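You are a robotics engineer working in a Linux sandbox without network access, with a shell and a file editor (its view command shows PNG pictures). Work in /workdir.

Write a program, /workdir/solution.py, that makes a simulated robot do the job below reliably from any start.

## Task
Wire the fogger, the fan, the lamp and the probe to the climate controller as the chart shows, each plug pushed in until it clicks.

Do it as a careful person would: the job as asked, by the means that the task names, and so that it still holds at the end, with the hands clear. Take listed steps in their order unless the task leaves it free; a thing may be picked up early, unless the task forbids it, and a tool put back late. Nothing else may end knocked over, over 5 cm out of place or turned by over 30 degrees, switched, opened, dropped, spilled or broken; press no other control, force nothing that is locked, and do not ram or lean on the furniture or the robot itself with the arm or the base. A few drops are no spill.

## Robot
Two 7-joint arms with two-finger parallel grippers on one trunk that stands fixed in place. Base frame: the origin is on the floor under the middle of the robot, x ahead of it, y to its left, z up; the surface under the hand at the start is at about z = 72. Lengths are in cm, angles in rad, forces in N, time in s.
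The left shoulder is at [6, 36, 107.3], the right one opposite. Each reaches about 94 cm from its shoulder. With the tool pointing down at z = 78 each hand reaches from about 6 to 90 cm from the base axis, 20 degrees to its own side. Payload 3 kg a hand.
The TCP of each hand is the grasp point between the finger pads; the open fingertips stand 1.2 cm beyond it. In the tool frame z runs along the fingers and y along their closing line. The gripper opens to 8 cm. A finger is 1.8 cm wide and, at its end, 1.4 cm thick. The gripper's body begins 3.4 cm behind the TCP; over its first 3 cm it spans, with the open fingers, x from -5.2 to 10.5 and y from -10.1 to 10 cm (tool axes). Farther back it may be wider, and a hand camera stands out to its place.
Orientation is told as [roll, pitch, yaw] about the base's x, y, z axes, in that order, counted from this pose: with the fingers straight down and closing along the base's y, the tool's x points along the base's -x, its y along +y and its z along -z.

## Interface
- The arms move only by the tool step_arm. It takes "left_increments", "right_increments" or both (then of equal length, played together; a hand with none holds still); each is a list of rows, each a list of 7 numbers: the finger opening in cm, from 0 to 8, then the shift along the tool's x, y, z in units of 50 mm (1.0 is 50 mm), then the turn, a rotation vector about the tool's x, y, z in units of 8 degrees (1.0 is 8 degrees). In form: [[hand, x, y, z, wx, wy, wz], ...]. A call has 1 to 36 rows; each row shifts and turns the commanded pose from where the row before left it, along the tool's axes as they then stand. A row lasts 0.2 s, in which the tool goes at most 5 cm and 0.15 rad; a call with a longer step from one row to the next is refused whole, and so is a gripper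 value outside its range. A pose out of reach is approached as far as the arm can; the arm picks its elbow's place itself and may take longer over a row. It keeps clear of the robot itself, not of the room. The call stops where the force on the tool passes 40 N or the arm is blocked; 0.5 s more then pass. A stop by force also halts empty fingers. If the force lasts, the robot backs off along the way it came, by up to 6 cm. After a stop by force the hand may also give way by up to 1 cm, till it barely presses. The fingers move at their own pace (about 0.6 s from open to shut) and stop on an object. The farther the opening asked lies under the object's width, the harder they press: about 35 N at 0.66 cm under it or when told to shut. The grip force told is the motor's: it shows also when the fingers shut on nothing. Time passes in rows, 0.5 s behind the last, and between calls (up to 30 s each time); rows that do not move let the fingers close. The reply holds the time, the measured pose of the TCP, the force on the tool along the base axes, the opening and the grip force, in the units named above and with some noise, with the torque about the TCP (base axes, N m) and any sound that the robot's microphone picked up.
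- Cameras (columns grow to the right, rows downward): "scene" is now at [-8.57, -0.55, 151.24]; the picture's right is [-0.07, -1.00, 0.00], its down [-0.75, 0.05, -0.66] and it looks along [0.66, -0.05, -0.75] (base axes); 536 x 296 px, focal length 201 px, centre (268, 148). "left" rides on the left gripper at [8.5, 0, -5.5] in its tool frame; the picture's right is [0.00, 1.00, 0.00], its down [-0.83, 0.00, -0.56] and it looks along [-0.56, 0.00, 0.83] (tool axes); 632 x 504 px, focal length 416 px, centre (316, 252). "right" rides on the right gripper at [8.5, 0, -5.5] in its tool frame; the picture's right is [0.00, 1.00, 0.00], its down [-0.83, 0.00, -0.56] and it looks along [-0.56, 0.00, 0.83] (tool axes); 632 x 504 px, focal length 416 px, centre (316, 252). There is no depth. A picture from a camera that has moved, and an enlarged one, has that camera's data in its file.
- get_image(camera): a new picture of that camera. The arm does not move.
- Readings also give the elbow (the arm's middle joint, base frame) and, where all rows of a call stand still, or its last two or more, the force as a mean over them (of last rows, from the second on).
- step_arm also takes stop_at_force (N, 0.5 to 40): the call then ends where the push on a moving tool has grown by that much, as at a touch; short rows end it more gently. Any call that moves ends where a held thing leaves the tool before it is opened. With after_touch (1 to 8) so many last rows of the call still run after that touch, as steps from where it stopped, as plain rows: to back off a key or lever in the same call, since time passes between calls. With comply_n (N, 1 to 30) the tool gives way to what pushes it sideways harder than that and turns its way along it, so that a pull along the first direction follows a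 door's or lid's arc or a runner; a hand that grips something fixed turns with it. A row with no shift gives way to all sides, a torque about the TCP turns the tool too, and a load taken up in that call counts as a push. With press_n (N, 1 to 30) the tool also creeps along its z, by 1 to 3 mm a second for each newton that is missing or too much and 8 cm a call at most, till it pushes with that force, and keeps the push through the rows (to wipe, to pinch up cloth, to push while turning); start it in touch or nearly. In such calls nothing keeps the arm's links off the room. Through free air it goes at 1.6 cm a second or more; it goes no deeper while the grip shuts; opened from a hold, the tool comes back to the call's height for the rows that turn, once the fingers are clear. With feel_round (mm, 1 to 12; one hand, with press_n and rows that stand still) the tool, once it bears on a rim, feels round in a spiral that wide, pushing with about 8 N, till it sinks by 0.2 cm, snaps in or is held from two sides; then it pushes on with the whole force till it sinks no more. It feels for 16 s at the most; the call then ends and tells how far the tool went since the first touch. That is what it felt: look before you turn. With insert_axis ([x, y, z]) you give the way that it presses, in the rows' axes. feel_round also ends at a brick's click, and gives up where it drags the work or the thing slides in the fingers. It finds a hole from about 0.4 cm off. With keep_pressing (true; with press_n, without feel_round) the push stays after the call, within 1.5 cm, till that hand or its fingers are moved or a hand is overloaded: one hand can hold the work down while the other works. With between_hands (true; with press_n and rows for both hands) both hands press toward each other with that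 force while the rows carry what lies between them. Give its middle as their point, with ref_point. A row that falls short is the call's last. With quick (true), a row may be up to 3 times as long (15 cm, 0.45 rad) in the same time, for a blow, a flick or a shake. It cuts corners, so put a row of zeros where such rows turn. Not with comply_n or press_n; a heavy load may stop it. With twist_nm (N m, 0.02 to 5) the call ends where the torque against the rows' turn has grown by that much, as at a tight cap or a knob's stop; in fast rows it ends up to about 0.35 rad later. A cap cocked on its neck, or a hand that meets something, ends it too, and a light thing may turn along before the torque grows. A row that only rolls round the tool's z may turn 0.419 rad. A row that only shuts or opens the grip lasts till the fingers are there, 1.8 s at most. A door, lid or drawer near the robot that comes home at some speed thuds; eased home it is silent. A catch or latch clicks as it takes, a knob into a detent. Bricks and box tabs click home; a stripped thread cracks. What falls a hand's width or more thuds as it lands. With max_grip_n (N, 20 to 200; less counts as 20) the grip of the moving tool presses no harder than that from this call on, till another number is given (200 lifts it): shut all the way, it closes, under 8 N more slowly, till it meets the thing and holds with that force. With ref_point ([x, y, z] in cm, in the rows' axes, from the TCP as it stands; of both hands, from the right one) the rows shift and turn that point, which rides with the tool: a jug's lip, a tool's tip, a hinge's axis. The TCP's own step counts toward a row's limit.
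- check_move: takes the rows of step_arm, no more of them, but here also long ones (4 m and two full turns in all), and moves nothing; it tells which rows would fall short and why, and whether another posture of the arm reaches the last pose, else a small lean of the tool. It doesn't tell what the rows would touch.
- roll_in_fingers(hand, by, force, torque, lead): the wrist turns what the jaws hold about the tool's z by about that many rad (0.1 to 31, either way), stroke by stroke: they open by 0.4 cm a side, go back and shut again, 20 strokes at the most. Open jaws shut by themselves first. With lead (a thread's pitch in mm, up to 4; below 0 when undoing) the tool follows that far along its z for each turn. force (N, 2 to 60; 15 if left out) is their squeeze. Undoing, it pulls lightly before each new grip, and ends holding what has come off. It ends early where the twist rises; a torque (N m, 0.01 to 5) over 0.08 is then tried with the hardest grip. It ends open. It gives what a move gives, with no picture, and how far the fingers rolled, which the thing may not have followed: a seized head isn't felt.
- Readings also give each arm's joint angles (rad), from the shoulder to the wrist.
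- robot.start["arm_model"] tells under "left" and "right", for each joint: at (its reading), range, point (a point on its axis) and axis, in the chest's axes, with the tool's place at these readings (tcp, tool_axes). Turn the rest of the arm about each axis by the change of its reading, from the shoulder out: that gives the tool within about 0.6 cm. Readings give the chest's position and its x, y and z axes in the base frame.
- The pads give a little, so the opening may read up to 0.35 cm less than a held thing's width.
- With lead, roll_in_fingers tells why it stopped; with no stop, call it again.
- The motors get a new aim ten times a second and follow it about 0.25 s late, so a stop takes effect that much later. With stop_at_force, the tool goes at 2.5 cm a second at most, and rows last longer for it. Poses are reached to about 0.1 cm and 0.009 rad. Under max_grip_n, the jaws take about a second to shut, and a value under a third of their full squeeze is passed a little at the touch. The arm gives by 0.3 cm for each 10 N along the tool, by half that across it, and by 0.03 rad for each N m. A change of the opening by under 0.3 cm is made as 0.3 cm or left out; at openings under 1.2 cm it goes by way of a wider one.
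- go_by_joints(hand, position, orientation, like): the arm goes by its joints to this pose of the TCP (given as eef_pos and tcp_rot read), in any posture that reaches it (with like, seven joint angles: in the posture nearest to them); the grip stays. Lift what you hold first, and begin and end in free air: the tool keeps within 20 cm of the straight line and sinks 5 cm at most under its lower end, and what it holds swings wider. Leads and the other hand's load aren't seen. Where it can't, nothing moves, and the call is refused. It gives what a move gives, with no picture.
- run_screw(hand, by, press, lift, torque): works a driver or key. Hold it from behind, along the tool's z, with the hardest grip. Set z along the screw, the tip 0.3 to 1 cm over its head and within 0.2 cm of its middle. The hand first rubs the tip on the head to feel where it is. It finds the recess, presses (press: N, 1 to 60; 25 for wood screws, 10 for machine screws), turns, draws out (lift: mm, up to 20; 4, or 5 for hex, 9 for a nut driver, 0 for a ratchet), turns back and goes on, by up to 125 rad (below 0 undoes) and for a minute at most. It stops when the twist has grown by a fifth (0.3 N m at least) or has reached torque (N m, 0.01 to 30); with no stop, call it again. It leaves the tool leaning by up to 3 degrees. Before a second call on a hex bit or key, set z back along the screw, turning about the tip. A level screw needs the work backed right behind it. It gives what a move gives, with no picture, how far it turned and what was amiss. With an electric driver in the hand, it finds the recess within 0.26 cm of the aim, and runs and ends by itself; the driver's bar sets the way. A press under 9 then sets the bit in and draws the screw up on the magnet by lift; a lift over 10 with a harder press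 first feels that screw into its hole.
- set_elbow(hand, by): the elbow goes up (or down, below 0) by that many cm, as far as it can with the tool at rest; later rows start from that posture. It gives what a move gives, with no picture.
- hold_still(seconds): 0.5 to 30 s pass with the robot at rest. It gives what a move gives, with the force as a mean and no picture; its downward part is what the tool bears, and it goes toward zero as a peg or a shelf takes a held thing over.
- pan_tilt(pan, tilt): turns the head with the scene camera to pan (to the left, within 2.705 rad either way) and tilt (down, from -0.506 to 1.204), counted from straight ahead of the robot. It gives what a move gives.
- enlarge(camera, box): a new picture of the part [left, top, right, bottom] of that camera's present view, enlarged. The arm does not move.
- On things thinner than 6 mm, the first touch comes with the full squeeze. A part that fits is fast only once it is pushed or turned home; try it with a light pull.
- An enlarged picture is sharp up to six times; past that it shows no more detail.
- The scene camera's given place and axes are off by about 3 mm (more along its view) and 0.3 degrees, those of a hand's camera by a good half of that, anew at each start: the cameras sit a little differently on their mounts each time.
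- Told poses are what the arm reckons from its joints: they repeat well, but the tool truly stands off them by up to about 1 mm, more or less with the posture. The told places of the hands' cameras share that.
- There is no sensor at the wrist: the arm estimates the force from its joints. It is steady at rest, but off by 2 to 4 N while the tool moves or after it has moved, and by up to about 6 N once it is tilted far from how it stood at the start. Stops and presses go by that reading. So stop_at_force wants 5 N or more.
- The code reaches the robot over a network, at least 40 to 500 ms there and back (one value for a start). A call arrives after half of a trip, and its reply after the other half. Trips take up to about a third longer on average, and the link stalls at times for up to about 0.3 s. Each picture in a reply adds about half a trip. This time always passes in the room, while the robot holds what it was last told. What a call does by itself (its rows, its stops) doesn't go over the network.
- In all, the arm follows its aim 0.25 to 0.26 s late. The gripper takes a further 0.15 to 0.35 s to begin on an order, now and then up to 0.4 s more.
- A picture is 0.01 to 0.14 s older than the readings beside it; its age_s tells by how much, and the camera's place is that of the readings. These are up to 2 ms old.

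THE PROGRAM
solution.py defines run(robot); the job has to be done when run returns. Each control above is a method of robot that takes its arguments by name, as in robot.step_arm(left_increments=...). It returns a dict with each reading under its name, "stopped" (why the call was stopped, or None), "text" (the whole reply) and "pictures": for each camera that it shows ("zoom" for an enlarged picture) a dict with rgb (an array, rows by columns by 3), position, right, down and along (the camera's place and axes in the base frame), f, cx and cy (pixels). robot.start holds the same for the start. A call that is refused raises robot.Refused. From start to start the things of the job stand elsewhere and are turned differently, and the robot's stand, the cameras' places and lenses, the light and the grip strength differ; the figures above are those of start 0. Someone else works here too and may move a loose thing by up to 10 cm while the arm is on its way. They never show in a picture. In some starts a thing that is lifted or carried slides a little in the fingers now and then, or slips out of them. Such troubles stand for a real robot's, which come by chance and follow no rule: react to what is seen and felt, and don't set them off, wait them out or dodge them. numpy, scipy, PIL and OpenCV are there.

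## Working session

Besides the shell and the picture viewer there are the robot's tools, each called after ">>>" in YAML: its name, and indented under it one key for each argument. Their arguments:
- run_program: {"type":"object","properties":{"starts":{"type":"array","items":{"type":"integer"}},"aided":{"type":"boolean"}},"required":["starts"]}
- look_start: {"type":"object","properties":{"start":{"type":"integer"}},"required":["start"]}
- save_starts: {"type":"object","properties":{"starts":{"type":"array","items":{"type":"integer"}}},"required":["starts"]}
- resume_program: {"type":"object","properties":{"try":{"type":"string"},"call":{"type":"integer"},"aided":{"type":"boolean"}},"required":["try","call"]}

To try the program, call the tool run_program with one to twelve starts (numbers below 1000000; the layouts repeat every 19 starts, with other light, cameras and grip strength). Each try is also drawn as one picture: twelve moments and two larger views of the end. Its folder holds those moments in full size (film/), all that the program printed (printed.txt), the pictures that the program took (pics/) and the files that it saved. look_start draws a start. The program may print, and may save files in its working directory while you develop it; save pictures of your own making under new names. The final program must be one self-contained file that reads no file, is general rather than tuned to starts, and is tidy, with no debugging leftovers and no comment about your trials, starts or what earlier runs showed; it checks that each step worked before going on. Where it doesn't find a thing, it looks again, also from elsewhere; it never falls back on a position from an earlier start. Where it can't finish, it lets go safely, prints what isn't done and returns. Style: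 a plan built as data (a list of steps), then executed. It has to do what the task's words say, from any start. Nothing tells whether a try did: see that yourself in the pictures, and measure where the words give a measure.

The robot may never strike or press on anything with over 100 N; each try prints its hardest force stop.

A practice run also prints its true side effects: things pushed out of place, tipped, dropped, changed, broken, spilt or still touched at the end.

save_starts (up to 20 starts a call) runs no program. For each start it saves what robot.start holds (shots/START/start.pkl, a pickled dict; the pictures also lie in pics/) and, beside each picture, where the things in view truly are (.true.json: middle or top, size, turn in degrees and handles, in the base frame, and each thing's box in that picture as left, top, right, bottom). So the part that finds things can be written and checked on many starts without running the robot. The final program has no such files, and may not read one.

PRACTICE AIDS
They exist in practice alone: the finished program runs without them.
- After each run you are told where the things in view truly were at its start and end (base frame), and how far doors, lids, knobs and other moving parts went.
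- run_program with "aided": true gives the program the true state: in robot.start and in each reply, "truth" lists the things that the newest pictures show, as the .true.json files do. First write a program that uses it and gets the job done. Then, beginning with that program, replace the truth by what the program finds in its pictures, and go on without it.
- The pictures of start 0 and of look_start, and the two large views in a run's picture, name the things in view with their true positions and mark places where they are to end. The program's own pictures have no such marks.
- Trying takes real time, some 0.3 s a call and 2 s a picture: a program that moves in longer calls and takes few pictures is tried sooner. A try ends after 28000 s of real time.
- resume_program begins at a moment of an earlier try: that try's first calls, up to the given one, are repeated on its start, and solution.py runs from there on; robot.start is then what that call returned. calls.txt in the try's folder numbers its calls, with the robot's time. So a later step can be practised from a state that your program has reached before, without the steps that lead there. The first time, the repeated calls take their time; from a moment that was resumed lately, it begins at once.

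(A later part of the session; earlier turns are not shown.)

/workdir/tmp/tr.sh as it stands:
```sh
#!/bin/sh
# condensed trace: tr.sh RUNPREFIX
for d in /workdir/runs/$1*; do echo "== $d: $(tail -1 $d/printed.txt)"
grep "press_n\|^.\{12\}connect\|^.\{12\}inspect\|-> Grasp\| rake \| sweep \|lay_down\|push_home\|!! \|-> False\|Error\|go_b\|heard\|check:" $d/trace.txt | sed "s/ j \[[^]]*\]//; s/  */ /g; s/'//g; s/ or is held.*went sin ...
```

```bash
cd /workdir && cp dev/main.py dev/main_v7.py && n=$(grep -n "passed its limit" runs/023_start4027/trace.txt | head -1 | cut -d: -f1); sed -n "$((n-25)),$((n+25))p" runs/023_start4027/trace.txt | cut -c1-260
```

```text
  42   55.0     lay_down yellow/left Plug(yellow [-16.58 -5.49 0.7] [91.74 -0 -0] q1.00)
  43   55.0       carry yellow/left [-21.94 -4.95 6.21 87.34 0 44.81]
  45   59.2           . step l 4 {'stop_at_force': 10.0} [-21.95 -4.99 6.22 87.55 -0.16 45.21] F [4.0, -0.1, 0.1] w 1.33 j [0.7 0.6 0.1 2 -0.7 1.2 -0.4] el 110 
  46   60.6         . step l 3  [-21.92 -4.95 3.39 87.16 -0.04 44.81] F [2.2, 0.7, 1.7] w 1.33 j [0.7 0.7 0.1 2 -0.7 1.2 -0.3] el 110 
  47   62.0         . step l 3 {'stop_at_force': 6} [-21.96 -4.98 2.17 87.2 0 44.81] F [2.9, 0.1, 2.1] w 1.33 j [0.7 0.7 0.1 1.9 -0.7 1.2 -0.3] el 109 
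  48   63.5         . step l 2  [-21.96 -4.96 2.17 87.2 0 44.81] F [3.0, -0.1, 2.2] w 2.63 j [0.7 0.7 0.1 1.9 -0.7 1.2 -0.3] el 109 
  49   66.9         . step l 5 {'stop_at_force': 10.0} [-21.92 -4.91 9.02 87.2 0 44.81] F [2.4, 0.2, -0.7] w 2.63 j [0.7 0.6 0.1 2 -0.7 1.3 -0.4] el 111 
  51   72.8         . step l 7 {'stop_at_force': 10.0} [-19.81 -3.7 20.8 88.47 0.09 39.99] F [1.7, 0.3, -1.5] w 2.63 j [0.6 0.3 0.2 2 -0.6 1.3 -0.6] el 116 
  53   74.9         . step l 6  [-16.95 -1.98 36.03 90.05 0.24 33.92] F [1.5, -1.4, 0.0] w 2.63 j [0.5 0.1 0.2 1.9 -0.5 1.5 -0.8] el 120 
  53   74.9   move_next_out left 
  53   74.9     survey left
  54   76.4         . step l 1  [-16.99 -2.03 36.02 90.07 -0.33 34.03] F [1.6, -0.7, 0.3] w 7.96 j [0.5 0.1 0.2 1.9 -0.5 1.5 -0.8] el 120 
  55   76.4         . get_image {'camera': 'left'}
  55   76.4       Plug(blue [-19.23 14.15 0.7] [94.82 -0 0] q1.00) 
  55   76.4       Plug(red [-6.39 14.33 0.7] [79.14 -0 -0] q0.94) 
  55   76.4       Plug(green [1.06 15.33 0.7] [94.14 -0 -0] q0.99) 
  55   76.4       Plug(yellow [-22 -3.72 0.7] [98.06 0 -0] q1.00) 
  55   76.4     best_grasp green/left Plug(green [1.06 15.33 0.7] [94.14 -0 -0] q0.99)
  55   76.4     rake green/left Plug(green [1.06 15.33 0.7] [94.14 -0 -0] q0.99)
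  58   81.9         . step l 16  [-4.2 5.38 4.52 0.1 -0.12 44.98] F [-0.7, -1.3, -0.2] w 0.0 j [0.3 0.7 0 2 -2.5 0.3 -0.4] el 120 
  59   83.6         . step l 5 {'stop_at_force': 6} [-2.17 5.36 4.5 0.14 -0.08 44.81] F [-0.3, -0.6, 0.5] w 0.0 j [0.3 0.7 0 1.9 -2.5 0.3 -0.5] el 120 
  60   85.6         . step l 6 {'stop_at_force': 5} [-2.11 5.34 1.57 -0.31 0 44.81] F [0.6, -0.1, 1.1] w 0.0 j [0.2 0.8 0 1.9 -2.5 0.3 -0.4] el 120 
  60   85.6       stroke left (-7.30, 0, 0) 10.00
  61   89.1           . step l 15 {'stop_at_force': 10.0} [-7.97 5.32 1.5 -0.31 0 44.81] F [3.3, -1.1, 0.7] w 0.0 j [0.2 0.7 0.1 2.1 -2.6 0.5 -0.3] el 120 ommanded pose now lies on the row's line, as far along as the tool got
  62   90.2           . step l 6 {'stop_at_force': 10.0} [-7.79 5.31 1.49 -0.31 0 44.81] F [1.8, -1.6, 2.3] w 0.0 j [0.2 0.7 0.1 2.1 -2.6 0.5 -0.3] el 120 s are from after the stop); the commanded pose is now the measured one
  62   90.2         !! the left arm was stopped: stopped in row 2 (left hand): the force on the tool passed its limit at 40 N (the readings are from after the stop); the commanded pose is now the measured one
  62   90.2       !! the left arm was stopped: stopped in row 2 (left hand): the force on the tool passed its limit at 40 N (the readings are from after the stop); the commanded pose is now the measured one
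  62   90.2     !! the left arm was stopped: stopped in row 2 (left hand): the force on the tool passed its limit at 40 N (the readings are from after the stop); the commanded pose is now the measured one
  62   90.2   recover left
  62   90.2     check_hold left
  62   90.2     back_off left
  62   90.2     lower left
  62   90.2     release left
  63   94.0       . step l 6 {'stop_at_force': 10.0} [-7.91 5.27 8.93 -0.31 0 44.81] F [0.1, -0.7, -1.4] w 0.0 j [0.3 0.5 0 2.2 -2.5 0.3 -0.4] el 121 
  65   99.8       . step l 7 {'stop_at_force': 10.0} [-11.59 2.28 20.1 36.82 -0.09 40.28] F [2.0, 0.4, -0.1] w 0.0 j [0.5 0.2 0 2.3 -1.2 0.7 -1] el 121 
  67  102.7       . step l 10  [-16.98 -2.02 36.03 90.17 -0.1 33.8] F [3.6, 0.1, -3.0] w 0.0 j [0.5 0.1 0.1 1.9 -0.5 1.5 -0.8] el 120 
  67  102.7     escape left
  67  102.7   move_next_out left 
  67  102.7     survey left
  68  104.2         . step l 1  [-16.98 -2 36.02 90.05 -0.09 34.32] F [3.4, -0.6, -1.5] w 8.0 j [0.5 0.1 0.1 1.9 -0.5 1.5 -0.8] el 120 
  69  104.2         . get_image {'camera': 'left'}
  69  104.2       Plug(blue [-19.25 14.16 0.7] [94.68 -0 0] q1.00) 
  69  104.2       Plug(red [-6.53 14.31 0.7] [71.25 -0 -0] q0.96) 
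  69  104.2       Plug(green [-2.85 14.81 0.7] [89.1 -0 -0] q0.95) 
  69  104.2       Plug(yellow [-22.03 -3.75 0.7] [98.64 0 0] q1.00) 
  69  104.2 make_room right
  69  104.2   move_next_out right 
  69  104.2     survey right
  70  106.7         . step l 4  [-17.02 14.04 35.96 89.89 0 33.69] F [2.4, -0.9, 0.1] w 8.0 j [0.4 -0.1 0 2.2 -0.6 1.3 -1] el 125 
  71  109.2         . step r 5  [-17.05 -43.08 36.01 -89.93 -0.19 34.21] F [-1.1, -0.4, -0.9] w 8.0 j [0.2 -0.2 0.2 2.3 -0.6 1.3 -1] el 57 
  72  109.2         . get_image {'camera': 'right'}
```

View /workdir/runs/023_start4020/film.png

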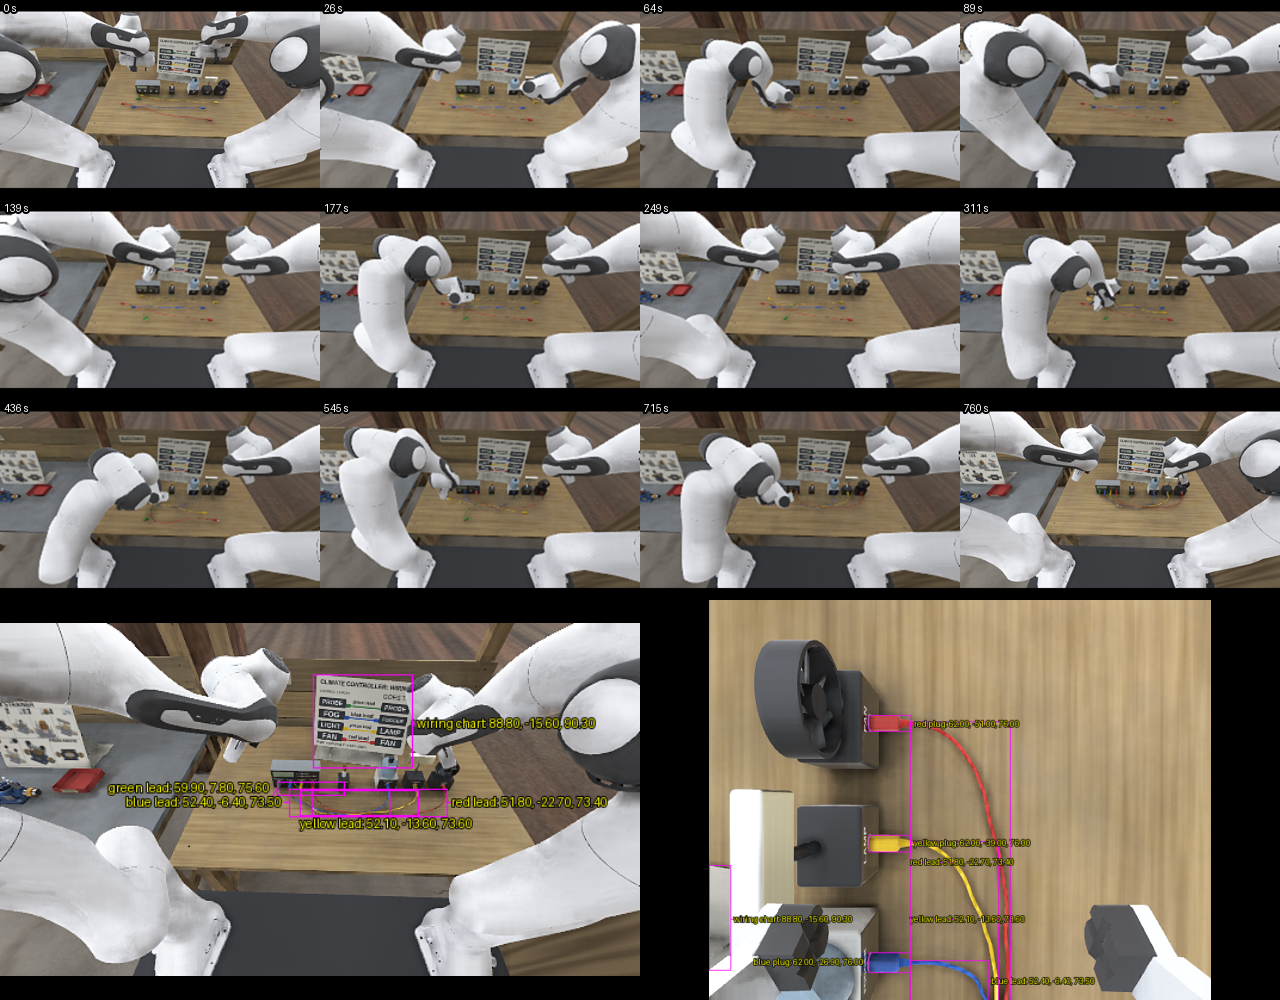

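```bash
cd /workdir && sh tmp/tr.sh 023_start4020 200; cat tmp/pics.py; ls runs/023_start4020/pics | tail -12
```

```text
== /workdir/runs/023_start4020: sim 757 s, real 955 s, 419 calls
 34 51.2 -> Grasp([-6.65 8.72 1.6 39.9 0 45] open 4.8 straight False cost 7.4)
 42 66.2 lay_down green/left Plug(green [-6.52 8.45 0.7] [84.9 0 -0] q0.74)
 46 73.2 !! a cord holds back the green plug for the PROBE socket
 57 93.3 -> Grasp([-6.34 10.23 1.32 124.16 0 0] open 4.0 straight False cost 7.7)
 65 108.2 lay_down green/left Plug(green [-6.34 9.83 0.7] [89.16 0 0] q0.85)
 79 140.3 -> Grasp([-3.5 5.3 1.6 17.45 0 45] open 6.4 straight False cost 8.3)
 79 140.3 rake yellow/left Plug(yellow [-3.3 5.37 0.7] [82.45 0 0] q1.00)
 94 170.4 -> Grasp([-6.32 5.36 1.6 37.21 0 45] open 5.6 straight False cost 7.7)
 94 170.4 rake yellow/left Plug(yellow [-6.15 5.49 0.7] [92.21 0 0] q1.00)
 108 199.1 -> Grasp([-10.06 5.14 1.6 70.88 0 45] open 4.0 straight False cost 5.7)
 116 213.3 lay_down yellow/left Plug(yellow [-9.99 5.34 0.7] [95.88 0 -0] q1.00)
 128 240.5 . go_b l 0 {hand: left} [-16.97 -1.94 35.98 90 0 33.92] F [1.4, 0.8, 1.5] w 2.65 el 121 
 134 248.4 -> Grasp([-8.72 -45.89 1.6 -52.92 0 45] open 4.0 straight False cost 6.3)
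 142 263.1 lay_down yellow/right Plug(yellow [-8.59 -46.06 0.7] [-87.92 0 -0] q1.00)
 155 289.7 connect blue/left
 159 295.2 -> Grasp([-15.34 9.92 1.98 96.8 0 45] open 2.5 straight True cost 1.5)
 175 324.6 . step l 10 {25, fr: 3} [-2.66 2.49 5.31 -1.56 -0.16 44.4] F [-0.5, -0.2, -0.1] w 1.32 el 113: [0.72, -0.02, 0.04] heard: snap
 184 340.5 . go_b l 0 {hand: left} [-16.99 -1.96 36.02 89.88 -0.1 33.98] F [2.0, -0.6, 0.9] w 2.62 el 121 
 184 340.5 connect blue/right
 188 344.1 -> Grasp([-14.6 -46.4 1.6 -89.27 0 45] open 2.5 straight True cost 0.0)
 206 375.2 . step r 10 {25, fr: 3} [-2.54 -39.75 4.79 -1.15 -15.44 44.27] F [-0.3, -1.6, 0.3] w 1.32 el 59: [0.78, 0.04, 0.1] heard: snap
 221 400.3 connect red/left
 225 406.8 -> Grasp([-12.26 19.61 1.6 75.04 0 45] open 2.5 straight True cost 0.0)
 241 444.3 . step l 10 {25, fr: 3} [-2.53 -7.49 5.02 0.12 0.08 44.4] F [-1.6, -2.3, 1.5] w 1.32 el 104: [0.6, 0.03, 0.08] heard: snap
 250 461.0 . go_b l 0 {hand: left} [-16.92 -2.03 36 89.82 0.33 34.21] F [2.5, -0.3, 1.3] w 2.62 el 121 
 250 461.0 connect red/right
 254 465.3 -> Grasp([-25.59 -52.23 1.6 -99.21 0 45] open 2.5 straight True cost 0.0)
 272 502.4 . step r 10 {25, fr: 3} [-2.79 -63.94 4.92 -0.24 0.37 44.69] F [0.5, -0.2, -2.1] w 1.32 el 26: [0.6, -0.04, 0.06] heard: snap
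 284 524.9 . go_b r 0 {hand: right} [-17 -43 36.05 -89.92 0.1 33.98] F [0.2, -1.9, -0.9] w 2.62 el 56 
 290 534.4 connect yellow/left
 294 539.6 -> Grasp([-6.91 15.85 1.32 86.24 0 0] open 3.2 straight False cost 6.0)
 302 554.1 lay_down yellow/left Plug(yellow [-6.91 15.85 0.7] [71.24 0 -0] q0.93)
 316 579.7 -> Grasp([-11.23 19.14 1.6 70.3 0 45] open 2.5 straight True cost 0.0)
 332 614.8 . step l 10 {25, fr: 3} [-2.47 -2.45 5.05 -1.26 0.87 43.72] F [-1.0, -0.4, 0.5] w 1.32 el 111: [0.71, -0.05, 0.09] heard: snap
 341 630.7 . go_b l 0 {hand: left} [-16.99 -2.01 36.02 89.87 0.24 34.09] F [2.3, 0.2, 2.3] w 2.62 el 121 
 341 630.7 connect yellow/right
 345 634.6 -> Grasp([-17.87 -42.08 1.6 -105.15 0 45] open 2.5 straight True cost 0.0)
 364 668.5 . step r 10 {25, fr: 3} [-2.71 -51.71 4.89 -0.9 -14.98 43.96] F [-1.0, -1.1, 0.2] w 1.32 el 52: [0.69, 0.01, 0.12] heard: snap
 374 685.4 . go_b r 0 {hand: right} [-16.99 -42.95 35.97 -89.98 0 34.09] F [-0.3, 0.1, -1.4] w 2.62 el 56 
 374 685.4 connect green/left
 378 690.5 -> Grasp([-26.27 -1.93 1.6 124.84 0 45] open 2.5 straight True cost 0.0)
 396 728.0 . step l 10 {25, fr: 3} [-2.92 7.58 4.81 -0.92 0.08 45.61] F [0.8, 0.2, -0.2] w 1.32 el 113: [1.07, 0.11, 0.28]
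 397 729.8 . step l 4 {30} [-2.57 7.54 4.74 -0.72 0.16 44.92] F [-24.6, -0.3, 4.8] w 1.32 el 113 heard: snap
 407 747.8 . go_b l 0 {hand: left} [-16.95 -1.97 36.06 90.09 0.14 33.8] F [1.3, -0.3, 1.6] w 2.62 el 121 
 407 747.8 inspect
"""usage: pics.py RUN out cols  t1 t2 ... : montage of the pictures taken by the given call numbers (trace numbering)"""
import sys,glob,cv2,numpy as np,os
def files(run):
    calls=[l.split() for l in open(f'/workdir/runs/{run}/calls.txt')]
    nums=[int(c[0]) for c in calls if c[-1] in('get_image','enlarge')]
    F=sorted((f for f in glob.glob(f'/workdir/runs/{run}/pics/*.png') if not os.path.basename(f).startswith('000_')),key=lambda f:int(os.path.basename(f).split('_')[0]))
    return dict(zip(nums,F))
def load(run,n):
    import json
    f=files(run)[n]; d=json.load(open(f[:-4]+'.json')); d['rgb']=cv2.imread(f)[...,::-1]; return d
if __name__=='__main__':
    run=os.path.basename(glob.glob('/workdir/runs/'+sys.argv[1]+'*')[0]); F=files(run); ns=[int(a) for a in sys.argv[2:]]
    n=1 if len(ns)==1 else 2 if len(ns)<=4 else 3 if len(ns)<=9 else 4; w=min(632,1600//n);h=w*504//632; out=[]
    for k in ns:
        k=min(F,key=lambda m:abs(m-k)); im=cv2.resize(cv2.imread(F[k]),(w,h),interpolation=cv2.INTER_AREA); cv2.putText(im,str(k),(5,20),0,0.6,(0,0,255),2); out.append(im)
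    while len(out)%n: out.append(out[0]*0)
    cv2.imwrite('/workdir/tmp/a.png',np.vstack([np.hstack(out[i:i+n]) for i in range(0,len(out),n)]))
461_zoom.json
461_zoom.png
462_zoom.json
462_zoom.png
466_right.json
466_right.png
467_zoom.json
467_zoom.png
468_zoom.json
468_zoom.png
469_zoom.json
469_zoom.png
```

```bash
cd /workdir && tail -22 runs/023_start4020/trace.txt | cut -c1-200; python3 tmp/pics.py 023_start4020 376 388 402 410
```

```text
 413  749.3       plug_at_socket View green/left
 413  749.3         -> Plug(green [-1.56 7.62 3.99] [-0.64 0.09 -0.01] q0.88)
 413  749.3       -> True
 413  749.3   check_sockets right
 414  754.5       . step l 5  [-17.03 14.02 35.98 89.93 -0.09 34.15] F [1.4, -0.6, 1.5] w 7.99 j [1 -0.3 -0.5 2.3 -0.7 1.4 -0.8] el 131 
 415  757.0       . step r 4  [-9.06 -52.18 28.05 -89.93 -0.09 34.09] F [1.8, -0.5, -2.3] w 7.99 j [0.1 -0 -0 2.3 -0.7 1 -1] el 56 
 416  757.0       . get_image {'camera': 'right'}
 416  757.0     is_home blue/right View
 417  757.0         . enlarge {'camera': 'right', 'box': [167, 410, 276, 497]}
 417  757.0       plug_at_socket View blue/right
 417  757.0         -> Plug(blue [-1.48 -39.87 3.85] [-0.9 -2.85 0] q0.82)
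 417  757.0       -> True
 417  757.0     is_home red/right View
 418  757.0         . enlarge {'camera': 'right', 'box': [167, 113, 276, 200]}
 418  757.0       plug_at_socket View red/right
 418  757.0         -> Plug(red [-1.48 -64.03 3.82] [-0.42 -0.7 0.01] q0.94)
 418  757.0       -> True
 418  757.0     is_home yellow/right View
 419  757.0         . enlarge {'camera': 'right', 'box': [167, 261, 276, 348]}
 419  757.0       plug_at_socket View yellow/right
 419  757.0         -> Plug(yellow [-1.51 -51.95 3.85] [-0.29 -11.93 0.01] q0.89)
 419  757.0       -> True
```

View /workdir/tmp/a.png

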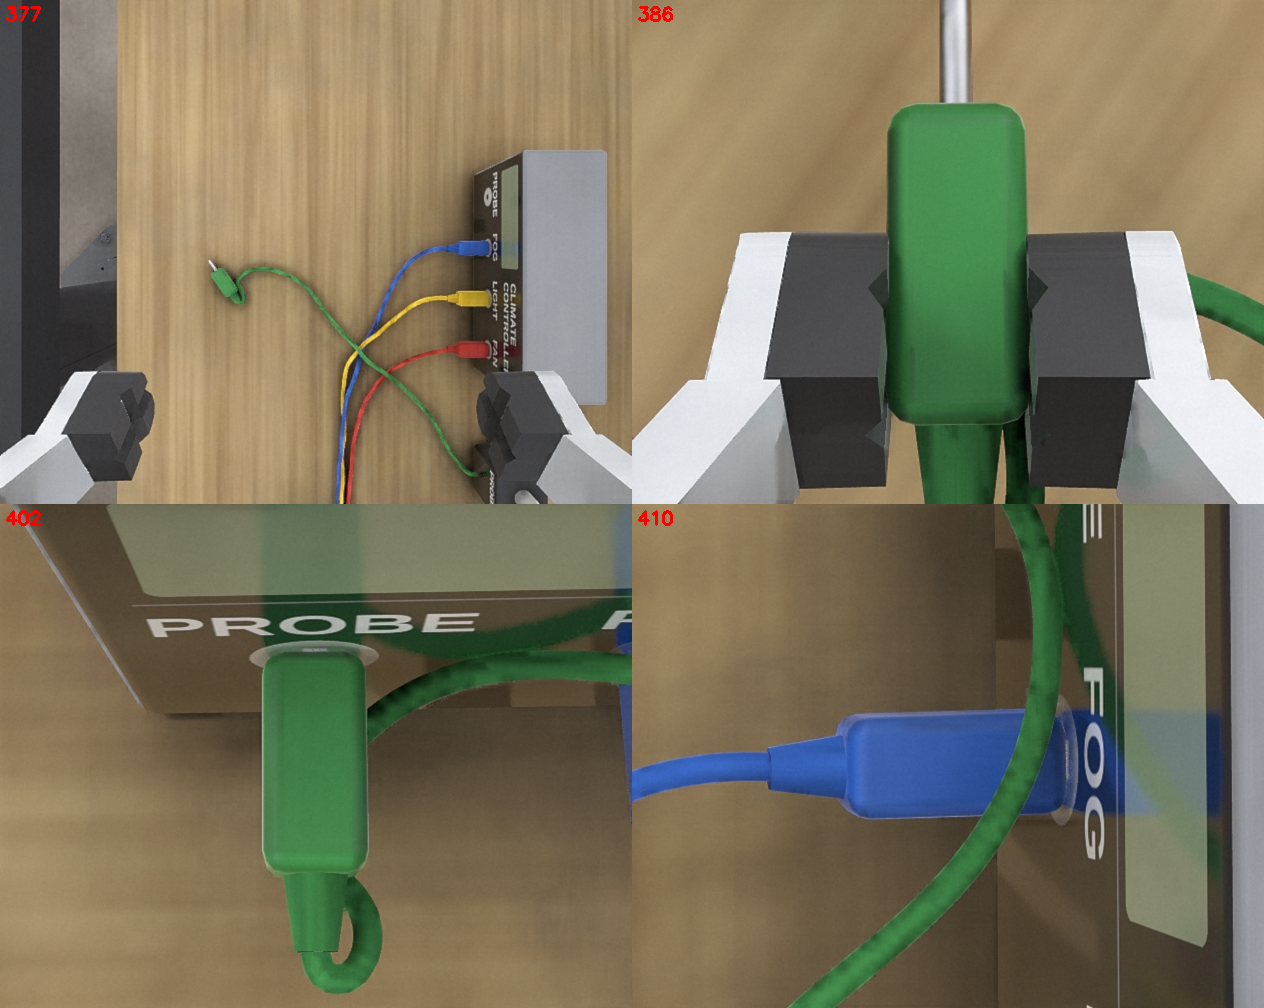

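```bash
cd /workdir && python3 tmp/pics.py 023_start4027 55 69; grep -h "stroke" -A2 runs/023_*/trace.txt | grep "step" | cut -c1-220 | sed "s/ j \[[^]]*\]//; s/  */ /g"
```

```text
 61 88.2 . step l 16 {'stop_at_force': 10.0} [-14.96 -9.32 1.57 0.25 -0.16 45.38] F [2.1, -4.0, 3.7] w 0.0 el 109 
 62 89.4 . step l 2 {'stop_at_force': 10.0} [-15.87 -9.32 1.65 0.07 -0.44 45.61] F [9.0, -5.9, 4.0] w 0.0 el 109 
 77 114.9 . step l 8 {'stop_at_force': 10.0} [-6.7 4.2 2.5 0.05 15.03 45.02] F [0.0, -0.6, 8.0] w 0.0 el 113 
 78 118.1 . step l 5 {'stop_at_force': 10.0} [-6.78 4.15 8.9 -0.05 14.91 44.8] F [-3.1, -0.6, 2.8] w 0.0 el 113 
 120 181.0 . step r 4 {'stop_at_force': 10.0} [-4.04 -51.66 1.98 -0.21 -14.69 45.17] F [0.7, 0.0, 1.2] w 0.0 el 48 
 121 182.5 . step r 4 {'stop_at_force': 10.0} [-5.99 -51.67 1.9 -0.27 -14.69 45.17] F [-0.2, -0.6, 0.6] w 0.0 el 48 
 62 86.0 . step l 8 {'stop_at_force': 10.0} [-7.86 -4.19 2.23 0.26 -0.08 45.21] F [2.0, 1.1, 3.0] w 0.0 el 115 
 63 89.4 . step l 5 {'stop_at_force': 10.0} [-7.92 -4.21 8.84 0.26 -0.08 45.09] F [-0.5, 0.6, -1.4] w 0.0 el 115 
 126 186.6 . step r 4 {'stop_at_force': 10.0} [-4.25 -57.98 2.47 -0.1 -14.8 45.08] F [0.2, 0.5, -1.3] w 0.0 el 47 
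 127 188.1 . step r 4 {'stop_at_force': 10.0} [-6.17 -57.99 2.48 -0.07 -14.83 44.96] F [-1.0, 1.7, -0.9] w 0.0 el 47 
 147 216.9 . step r 4 {'stop_at_force': 10.0} [-7.4 -58.49 2.41 -0.34 -14.92 45.11] F [-2.1, 0.9, -3.0] w 0.0 el 48 
 148 218.4 . step r 4 {'stop_at_force': 10.0} [-9.21 -58.54 2.46 0.28 -14.87 44.97] F [-1.3, 0.7, -2.0] w 0.0 el 46 
 252 378.8 . step r 8 {'stop_at_force': 10.0} [-10.15 -37.53 1.94 -0.04 0.2 44.98] F [0.5, 2.5, -1.3] w 0.0 el 55 
 253 380.6 . step r 8 {'stop_at_force': 10.0} [-11.37 -37.6 2.03 0.1 0.16 45.32] F [2.5, 2.1, -1.3] w 0.0 el 55 ommanded pose now lies on the row's line, as far along as the t
 268 406.5 . step r 8 {'stop_at_force': 10.0} [-7.63 -36.51 1.57 0.1 0.16 45.32] F [-3.1, 0.4, -1.8] w 0.0 el 56 ommanded pose now lies on the row's line, as far along as the 
 269 407.7 . step r 2 {'stop_at_force': 10.0} [-7.42 -36.53 1.55 0.15 0.16 45.49] F [-1.2, 0.2, 1.1] w 0.0 el 56 ommanded pose now lies on the row's line, as far along as the 
 283 433.0 . step r 8 {'stop_at_force': 10.0} [-11.74 -35.64 1.61 0.09 -0.08 45.09] F [2.6, 0.7, -1.6] w 0.0 el 57 
 284 434.9 . step r 8 {'stop_at_force': 10.0} [-13.14 -35.76 1.8 0.33 -0.12 45.89] F [2.8, 0.1, -1.7] w 0.0 el 58 ommanded pose now lies on the row's line, as far along as the
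 300 462.8 . step r 8 {'stop_at_force': 10.0} [-7.48 -46.41 1.95 -0.15 -15.04 44.96] F [0.4, 0.2, -1.0] w 0.0 el 55 
 301 464.5 . step r 5 {'stop_at_force': 10.0} [-9.89 -46.39 1.97 -0.06 -14.98 44.88] F [-1.6, -0.1, -1.0] w 0.0 el 55 
 40 60.8 . step l 8 {'stop_at_force': 10.0} [-5.46 12.62 2.5 0.08 15.28 44.9] F [0.9, 0.6, 2.2] w 0.0 el 118 
 41 64.2 . step l 5 {'stop_at_force': 10.0} [-5.53 12.55 8.91 0.05 15.31 44.78] F [-0.9, 0.9, 0.1] w 0.0 el 117 
 40 49.5 . step l 8 {'stop_at_force': 10.0} [-7.29 -3.68 2.13 0 0.08 45.32] F [2.1, -0.6, 10.0] w 0.0 el 112 
 41 52.8 . step l 5 {'stop_at_force': 10.0} [-7.33 -3.64 8.89 0.12 0.08 45.32] F [1.4, 0.1, 2.6] w 0.0 el 113 
 107 146.5 . step r 8 {'stop_at_force': 10.0} [-6.4 -49.52 2.74 0.25 -15.01 44.76] F [-0.4, -3.8, 2.2] w 0.0 el 50 
 108 149.6 . step r 5 {'stop_at_force': 10.0} [-6.39 -49.49 8.97 0.25 -15.01 44.76] F [-3.1, -3.6, 1.5] w 0.0 el 50 
 68 101.2 . step r 8 {'stop_at_force': 10.0} [-9.27 -41.79 2.52 -0.01 -14.92 45.11] F [0.6, -2.1, 4.6] w 0.0 el 58 
 69 104.6 . step r 5 {'stop_at_force': 10.0} [-9.32 -41.84 8.93 -0.05 -14.91 44.98] F [-1.5, -1.9, 1.0] w 0.0 el 58 
 41 51.1 . step l 8 {'stop_at_force': 10.0} [-8.98 8.1 2.94 0.12 15.16 45.17] F [3.5, -1.6, 5.0] w 0.0 el 114 
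 42 54.1 . step l 5 {'stop_at_force': 10.0} [-8.99 8.25 8.79 0.09 15.14 44.92] F [2.2, -1.4, -1.2] w 0.0 el 114 
 56 75.8 . step l 8 {'stop_at_force': 10.0} [-10.07 8.08 2.74 0.03 15.19 45.06] F [2.0, -2.1, -0.7] w 0.0 el 114 
 57 78.9 . step l 5 {'stop_at_force': 10.0} [-10.03 8.17 8.96 0.03 15.19 45.06] F [3.1, -1.3, -2.5] w 0.0 el 113 
 85 153.7 . step l 8 {'stop_at_force': 10.0} [-4.92 3.86 2.35 0.13 -0.08 45.09] F [-0.3, -1.3, 1.2] w 0.0 el 117 ommanded pose now lies on the row's line, as far along as th
 86 155.6 . step l 5 {'stop_at_force': 10.0} [-2.49 4.01 2.22 0.13 -0.08 45.09] F [-1.2, -0.9, 1.4] w 0.0 el 117 
 100 184.2 . step l 8 {'stop_at_force': 10.0} [-8.69 3.98 2.17 -0.34 -0.08 45.38] F [3.0, -1.4, 4.7] w 0.0 el 115 
 101 187.9 . step l 5 {'stop_at_force': 10.0} [-8.75 3.99 8.88 -0.31 0 45.21] F [-0.1, -1.0, 0.8] w 0.0 el 117 
 61 89.1 . step l 15 {'stop_at_force': 10.0} [-7.97 5.32 1.5 -0.31 0 44.81] F [3.3, -1.1, 0.7] w 0.0 el 120 ommanded pose now lies on the row's line, as far along as the too
 62 90.2 . step l 6 {'stop_at_force': 10.0} [-7.79 5.31 1.49 -0.31 0 44.81] F [1.8, -1.6, 2.3] w 0.0 el 120 s are from after the stop); the commanded pose is now the measure
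```

View /workdir/tmp/a.png

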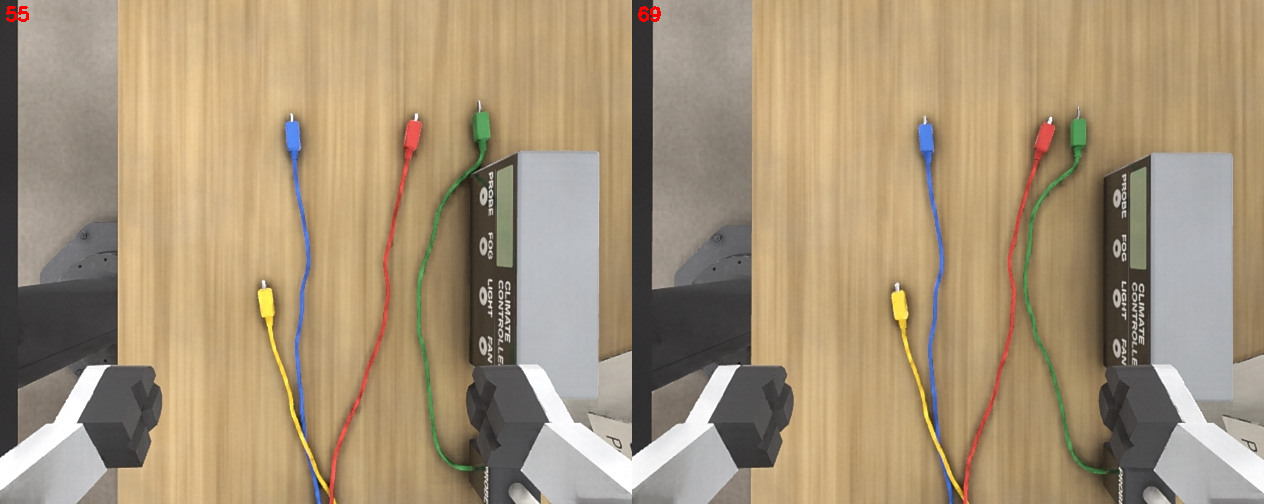

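```bash
cd /workdir && sh tmp/tr.sh 023_start4011 150 | head -50; python3 tmp/pics.py 023_start4011 112 138 158 243 260 276 292 310 330
```

```text
== /workdir/runs/023_start4011: sim 806 s, real 998 s, 525 calls
 34 42.2 -> Grasp([-7.94 9.48 1.6 44.89 0 45] open 4.8 straight False cost 7.0)
 42 54.4 lay_down blue/left Plug(blue [-7.79 9.63 0.7] [89.89 0 -0] q1.00)
 56 74.4 -> Grasp([-5.49 -2.82 1.98 36.48 0 45] open 5.6 straight False cost 9.2)
 56 74.4 rake yellow/left Plug(yellow [-5.32 -2.69 0.7] [91.48 0 -0] q0.78)
 70 99.3 -> Grasp([-9.32 -3.17 1.6 60.25 0 45] open 4.0 straight False cost 6.3)
 78 111.3 lay_down yellow/left Plug(yellow [-9.21 -2.98 0.7] [95.25 0 -0] q1.00)
 95 138.9 -> Grasp([-7.65 -44.38 1.98 -48.23 0 45] open 4.8 straight False cost 8.5)
 103 150.8 lay_down blue/right Plug(blue [-7.51 -44.54 0.7] [-93.23 0 0] q0.91)
 117 174.1 -> Grasp([-3.8 -59.41 1.6 -22.51 0 45] open 6.4 straight False cost 8.3)
 117 174.1 rake yellow/right Plug(yellow [-3.6 -59.49 0.7] [-87.51 0 -0] q0.99)
 137 203.4 -> Grasp([-7.27 -59.9 1.6 -37.42 0 45] open 5.6 straight False cost 7.7)
 137 203.4 rake yellow/right Plug(yellow [-7.1 -60.03 0.7] [-92.42 0 -0] q0.97)
 159 234.4 -> Grasp([-10.64 -59.48 1.6 -84.11 0 45] open 3.2 straight True cost 1.0)
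 167 246.7 lay_down yellow/right Plug(yellow [-10.74 -60.43 0.7] [-99.11 0 -0] q0.95)
 180 271.0 connect blue/left
 184 276.4 -> Grasp([-11.38 8.78 1.6 87.36 0 45] open 2.5 straight True cost 0.0)
 200 300.9 . step l 10 {25, fr: 3} [-2.52 2.58 4.99 -0.28 0.37 44.58] F [-3.5, 0.1, -0.6] w 1.31 el 117: [0.69, 0.04, 0.08] heard: snap
 208 312.8 connect blue/right
 212 317.2 -> Grasp([-20.08 -45.46 1.98 -99.84 0 45] open 2.5 straight True cost 1.5)
 231 345.6 . step r 10 {25, fr: 3} [-2.53 -39.69 4.98 -5.07 -15.06 44.53] F [-4.7, -0.7, -3.0] w 1.41 el 56: [0.84, -0.01, -0.11] heard: snap
 245 366.8 rake yellow/right Plug(yellow [-0.84 -53.55 0.7] [-92.14 0 0] q0.98)
 261 395.7 rake yellow/right Plug(yellow [-1.29 -53.57 0.7] [-80.16 0 -0] q1.00)
 276 421.4 rake yellow/right Plug(yellow [-1.29 -53.61 0.7] [-80.21 0 -0] q0.98)
 292 450.1 rake yellow/right Plug(yellow [-1.63 -53.43 0.7] [-61.98 0 -0] q0.93)
 308 477.9 connect red/left
 312 482.4 -> Grasp([-25.77 17.75 1.6 100.23 0 45] open 2.5 straight True cost 0.0)
 329 517.8 . step l 10 {25, fr: 3} [-2.59 -7.44 5.12 0.13 1 43.61] F [-2.5, 1.2, -1.5] w 1.31 el 111: [0.71, -0.02, 0.14] heard: snap
 337 530.0 connect red/right
 341 533.7 -> Grasp([-11.22 -54.55 1.6 -59.87 0 45] open 2.5 straight True cost 0.0)
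 359 560.7 . step r 10 {25, fr: 3} [-2.51 -64.03 4.92 -0.33 -0.08 44.92] F [-4.1, 2.4, -2.2] w 1.31 el 26: [0.62, -0.01, 0.05] heard: snap
 371 579.1 . go_b r 0 {hand: right} [-17.02 -43 36 -89.96 0.1 33.92] F [-1.8, -0.4, -0.6] w 2.62 el 53 
 377 587.0 connect yellow/left
 381 591.9 -> Grasp([-19.59 5.18 1.6 91.27 0 45] open 2.5 straight True cost 0.0)
 397 619.2 . step l 10 {25, fr: 3} [-2.53 -2.48 4.97 1.05 0.08 44.4] F [-1.8, 1.2, -0.8] w 1.31 el 112: [0.65, 0.0, 0.08] heard: snap
 405 631.6 connect yellow/right
 409 634.7 -> Grasp([-4.49 -52.61 1.6 -26.22 0 45] open 4.0 straight False cost 5.7)
 419 648.5 lay_down yellow/right Plug(yellow [-4.3 -52.71 0.7] [-51.22 0 -0] q0.98)
 434 672.2 -> Grasp([-15.86 -54.2 1.6 -104.43 0 45] open 2.5 straight True cost 0.0)
 452 698.7 . step r 10 {25, fr: 3} [-2.42 -51.71 4.89 -1.31 -15.67 44.88] F [-4.6, 0.4, -4.4] w 1.31 el 52: [0.73, 0.04, 0.08] heard: snap
 461 711.8 connect green/left
 465 715.0 -> Grasp([-2.62 14.28 1.32 90.07 0 0] open 2.5 straight False cost 5.0)
 473 727.5 lay_down green/left Plug(green [-2.62 14.28 0.7] [90.07 0 -0] q0.96)
 485 753.1 . go_b l 0 {hand: left} [-16.97 -1.95 36.01 90.13 0.1 33.98] F [1.4, -1.2, 0.3] w 2.62 el 117 
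 488 754.7 -> Grasp([-15.85 8.3 1.6 143.73 0 45] open 2.5 straight True cost 0.0)
 505 784.4 . step l 10 {25, fr: 3} [-2.35 7.26 5.06 -0.19 15.76 42.02] F [-4.3, 0.4, 1.6] w 1.31 el 116: [0.81, -0.05, 0.22] heard: snap
 513 797.8 inspect
```

View /workdir/tmp/a.png

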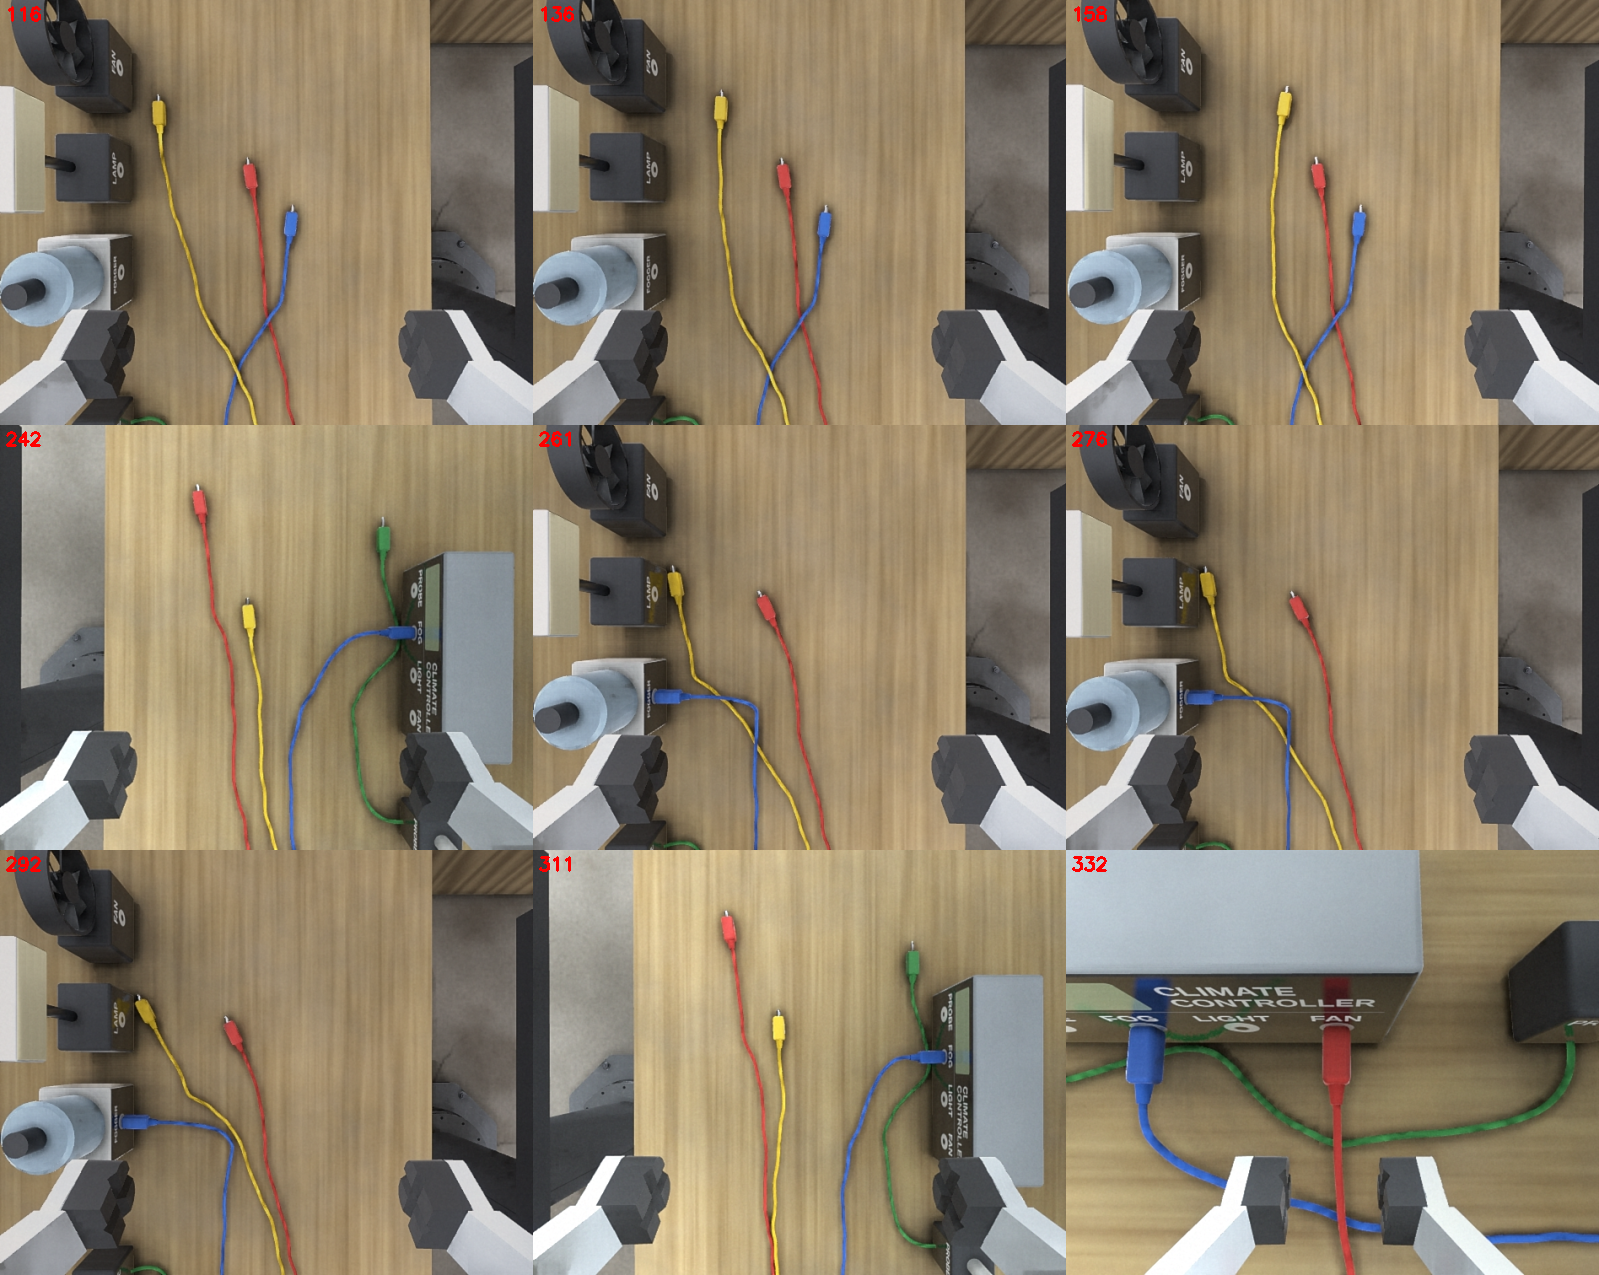

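```bash
cd /workdir && awk '$1>=167 && $1<=245' runs/023_start4011/trace.txt | grep -v "\. step\|check" | cut -c1-170 | sed "s/  */ /g" | head -90; python3 tmp/pics.py 023_start4011 211 215 220 221 225 226 227 235 244
```

```text
 167 246.7 . enlarge {'camera': 'right', 'box': [175, 268, 446, 484]}
 167 246.7 held Plug(yellow [-10.74 -60.58 5.13] [-84.38 -0.08 -0] q0.83) rel Plug(yellow [1.1 -0.09 -0.95] [0.34 0 -0.21] q0.83) 
 167 246.7 lead_across View Plug(yellow [-10.74 -60.58 5.13] [-84.38 -0.08 -0] q0.83) -1.10 0.45
 167 246.7 lay_down yellow/right Plug(yellow [-10.74 -60.43 0.7] [-99.11 0 -0] q0.95)
 168 246.7 carry yellow/right [-23.9 -54.89 5.64 -90.34 0 45.21]
 178 269.6 move_next_out right 
 178 269.6 survey right
 180 271.0 . get_image {'camera': 'right'}
 180 271.0 Plug(blue [-20.2 -45.47 0.7] [-97.07 0 -0] q0.94) 
 180 271.0 Plug(red [-15.09 -51.44 0.7] [-81.7 0 0] q1.00) 
 180 271.0 Plug(yellow [-24.06 -56.34 0.7] [-97.07 -0 -0] q1.00) 
 180 271.0 connect blue/left
 180 271.0 try_connecting blue/left
 180 271.0 survey left (0, 0, 0)
 183 276.4 . get_image {'camera': 'left'}
 183 276.4 Plug(blue [-11.33 9.74 0.7] [87.36 -0 0] q1.00) 
 183 276.4 Plug(red [-25.89 18.59 0.7] [98.72 0 -0] q1.00) 
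 183 276.4 Plug(green [-2.59 14.29 0.7] [89.84 -0 -0] q0.99) 
 183 276.4 Plug(yellow [-19.23 2.48 0.7] [98.17 0 0] q1.00) 
 183 276.4 plug_at_socket View blue/left
 183 276.4 best_grasp blue/left Plug(blue [-11.33 9.74 0.7] [87.36 -0 0] q1.00)
 184 276.4 -> Grasp([-11.38 8.78 1.6 87.36 0 45] open 2.5 straight True cost 0.0)
 184 276.4 hover blue/left Plug(blue [-11.33 9.74 0.7] [87.36 -0 0] q1.00) Grasp([-11.38 8.78 1.6 87.36 0 45] open 2.5 straight True cost 0.0)
 187 281.1 . get_image {'camera': 'left'}
 187 281.1 lead_across View Plug(blue [-11.39 9.78 0.7] [87.64 -0 0] q1.00) -2.65 0.45
 187 281.1 pick blue/left Plug(blue [-11.33 9.74 0.7] [87.36 -0 0] q1.00) Plug(blue [-11.39 9.78 0.7] [87.64 -0 0] q1.00) Grasp([-11.38 8.78 1.6 87.36 0 45] open 2.5
 191 289.1 . get_image {'camera': 'left'}
 191 289.1 measure_held left View
 192 289.1 . enlarge {'camera': 'left', 'box': [186, 263, 454, 476]}
 192 289.1 held Plug(blue [-11.45 9.82 5.03] [87.45 -0.08 0.02] q0.70) rel Plug(blue [1.02 0.04 -1.13] [0.08 -0.08 0.04] q0.70) 
 192 289.1 lead_across View Plug(blue [-11.45 9.82 5.03] [87.45 -0.08 0.02] q0.70) -1.10 0.45
 192 289.1 plug_in blue/left Plug(blue [-11.33 9.74 0.7] [87.36 -0 0] q1.00)
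 192 289.1 choose_roll blue/left
 193 289.1 -> 0
 193 289.1 carry blue/left [-7.46 2.46 7.07 -0.08 0 45.96]
 196 293.7 . get_image {'camera': 'left'}
 197 293.7 . enlarge {'camera': 'left', 'box': [247, 111, 383, 219]}
 197 293.7 fit_ring View [0 2.5 4]
 197 293.7 -> ([0.07 2.5 3.9], 1.00)
 197 293.7 measure_held left View
 198 293.7 . enlarge {'camera': 'left', 'box': [182, 265, 448, 477]}
 198 293.7 held Plug(blue [-6.43 2.42 5.95] [-0.27 -0.24 0.96] q0.65) rel Plug(blue [1.05 -0.02 -1.14] [-0.22 -0.08 0.06] q0.65) 
 200 300.9 let_go blue/left
 203 304.5 . get_image {'camera': 'left'}
 203 304.5 is_home blue/left View
 204 304.5 . enlarge {'camera': 'left', 'box': [216, 167, 417, 327]}
 204 304.5 plug_at_socket View blue/left
 204 304.5 -> Plug(blue [-1.47 2.49 3.9] [0.07 0.06 0.02] q0.89)
 204 304.5 -> True
 208 312.8 connect blue/right
 208 312.8 try_connecting blue/right
 208 312.8 survey right (0, 0, 0)
 211 317.2 . get_image {'camera': 'right'}
 211 317.2 Plug(blue [-20.24 -46.41 0.7] [-99.84 -0 -0] q0.91) 
 211 317.2 Plug(red [-15.12 -51.46 0.7] [-81.45 0 0] q1.00) 
 211 317.2 Plug(yellow [-24.59 -57.31 0.7] [-103.38 -0 -0] q0.99) 
 211 317.2 plug_at_socket View blue/right
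 211 317.2 best_grasp blue/right Plug(blue [-20.24 -46.41 0.7] [-99.84 -0 -0] q0.91)
 212 317.2 -> Grasp([-20.08 -45.46 1.98 -99.84 0 45] open 2.5 straight True cost 1.5)
 212 317.2 hover blue/right Plug(blue [-20.24 -46.41 0.7] [-99.84 -0 -0] q0.91) Grasp([-20.08 -45.46 1.98 -99.84 0 45] open 2.5 straight True cost 1.5)
 215 321.0 . get_image {'camera': 'right'}
 215 321.0 lead_across View Plug(blue [-20.27 -46.47 0.7] [-100.49 -0 0] q0.94) -2.65 0.45
 215 321.0 pick blue/right Plug(blue [-20.24 -46.41 0.7] [-99.84 -0 -0] q0.91) Plug(blue [-20.27 -46.47 0.7] [-100.49 -0 0] q0.94) Grasp([-20.08 -45.46 1.98 -99.84 0
 219 329.6 . get_image {'camera': 'right'}
 219 329.6 measure_held right View
 220 329.6 . enlarge {'camera': 'right', 'box': [179, 272, 441, 481]}
 220 329.6 held Plug(blue [-20.35 -46.58 5.14] [-98.97 -0.08 -0.09] q0.70) rel Plug(blue [1.04 -0.09 -1.37] [1.73 -0 0.05] q0.70) 
 220 329.6 lead_across View Plug(blue [-20.35 -46.58 5.14] [-98.97 -0.08 -0.09] q0.70) -1.10 0.45
 220 329.6 plug_in blue/right Plug(blue [-20.24 -46.41 0.7] [-99.84 -0 -0] q0.91)
 220 329.6 choose_roll blue/right
 221 329.6 -> -15
 221 329.6 carry blue/right [-7.47 -39.54 7.26 -1.73 -15 45.95]
 226 338.1 . get_image {'camera': 'right'}
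 227 338.1 . enlarge {'camera': 'right', 'box': [233, 117, 367, 223]}
 227 338.1 fit_ring View [0 -40 4]
 227 338.1 -> ([0.14 -40.02 3.8], 1.00)
 227 338.1 measure_held right View
 228 338.1 . enlarge {'camera': 'right', 'box': [191, 268, 450, 474]}
 228 338.1 held Plug(blue [-6.44 -39.78 5.95] [1.28 -14.87 0.38] q0.79) rel Plug(blue [0.98 0.08 -1.33] [3.03 -0 0.06] q0.79) 
 231 345.6 let_go blue/right
 234 349.6 . get_image {'camera': 'right'}
 234 349.6 is_home blue/right View
 235 349.6 . enlarge {'camera': 'right', 'box': [165, 164, 367, 325]}
 235 349.6 plug_at_socket View blue/right
 235 349.6 -> Plug(blue [-1.49 -39.84 3.8] [-2.65 -3.19 0.09] q0.86)
 235 349.6 -> True
 239 358.0 make_room left
 239 358.0 move_next_out left 
 239 358.0 survey left
 242 361.9 . get_image {'camera': 'left'}
```

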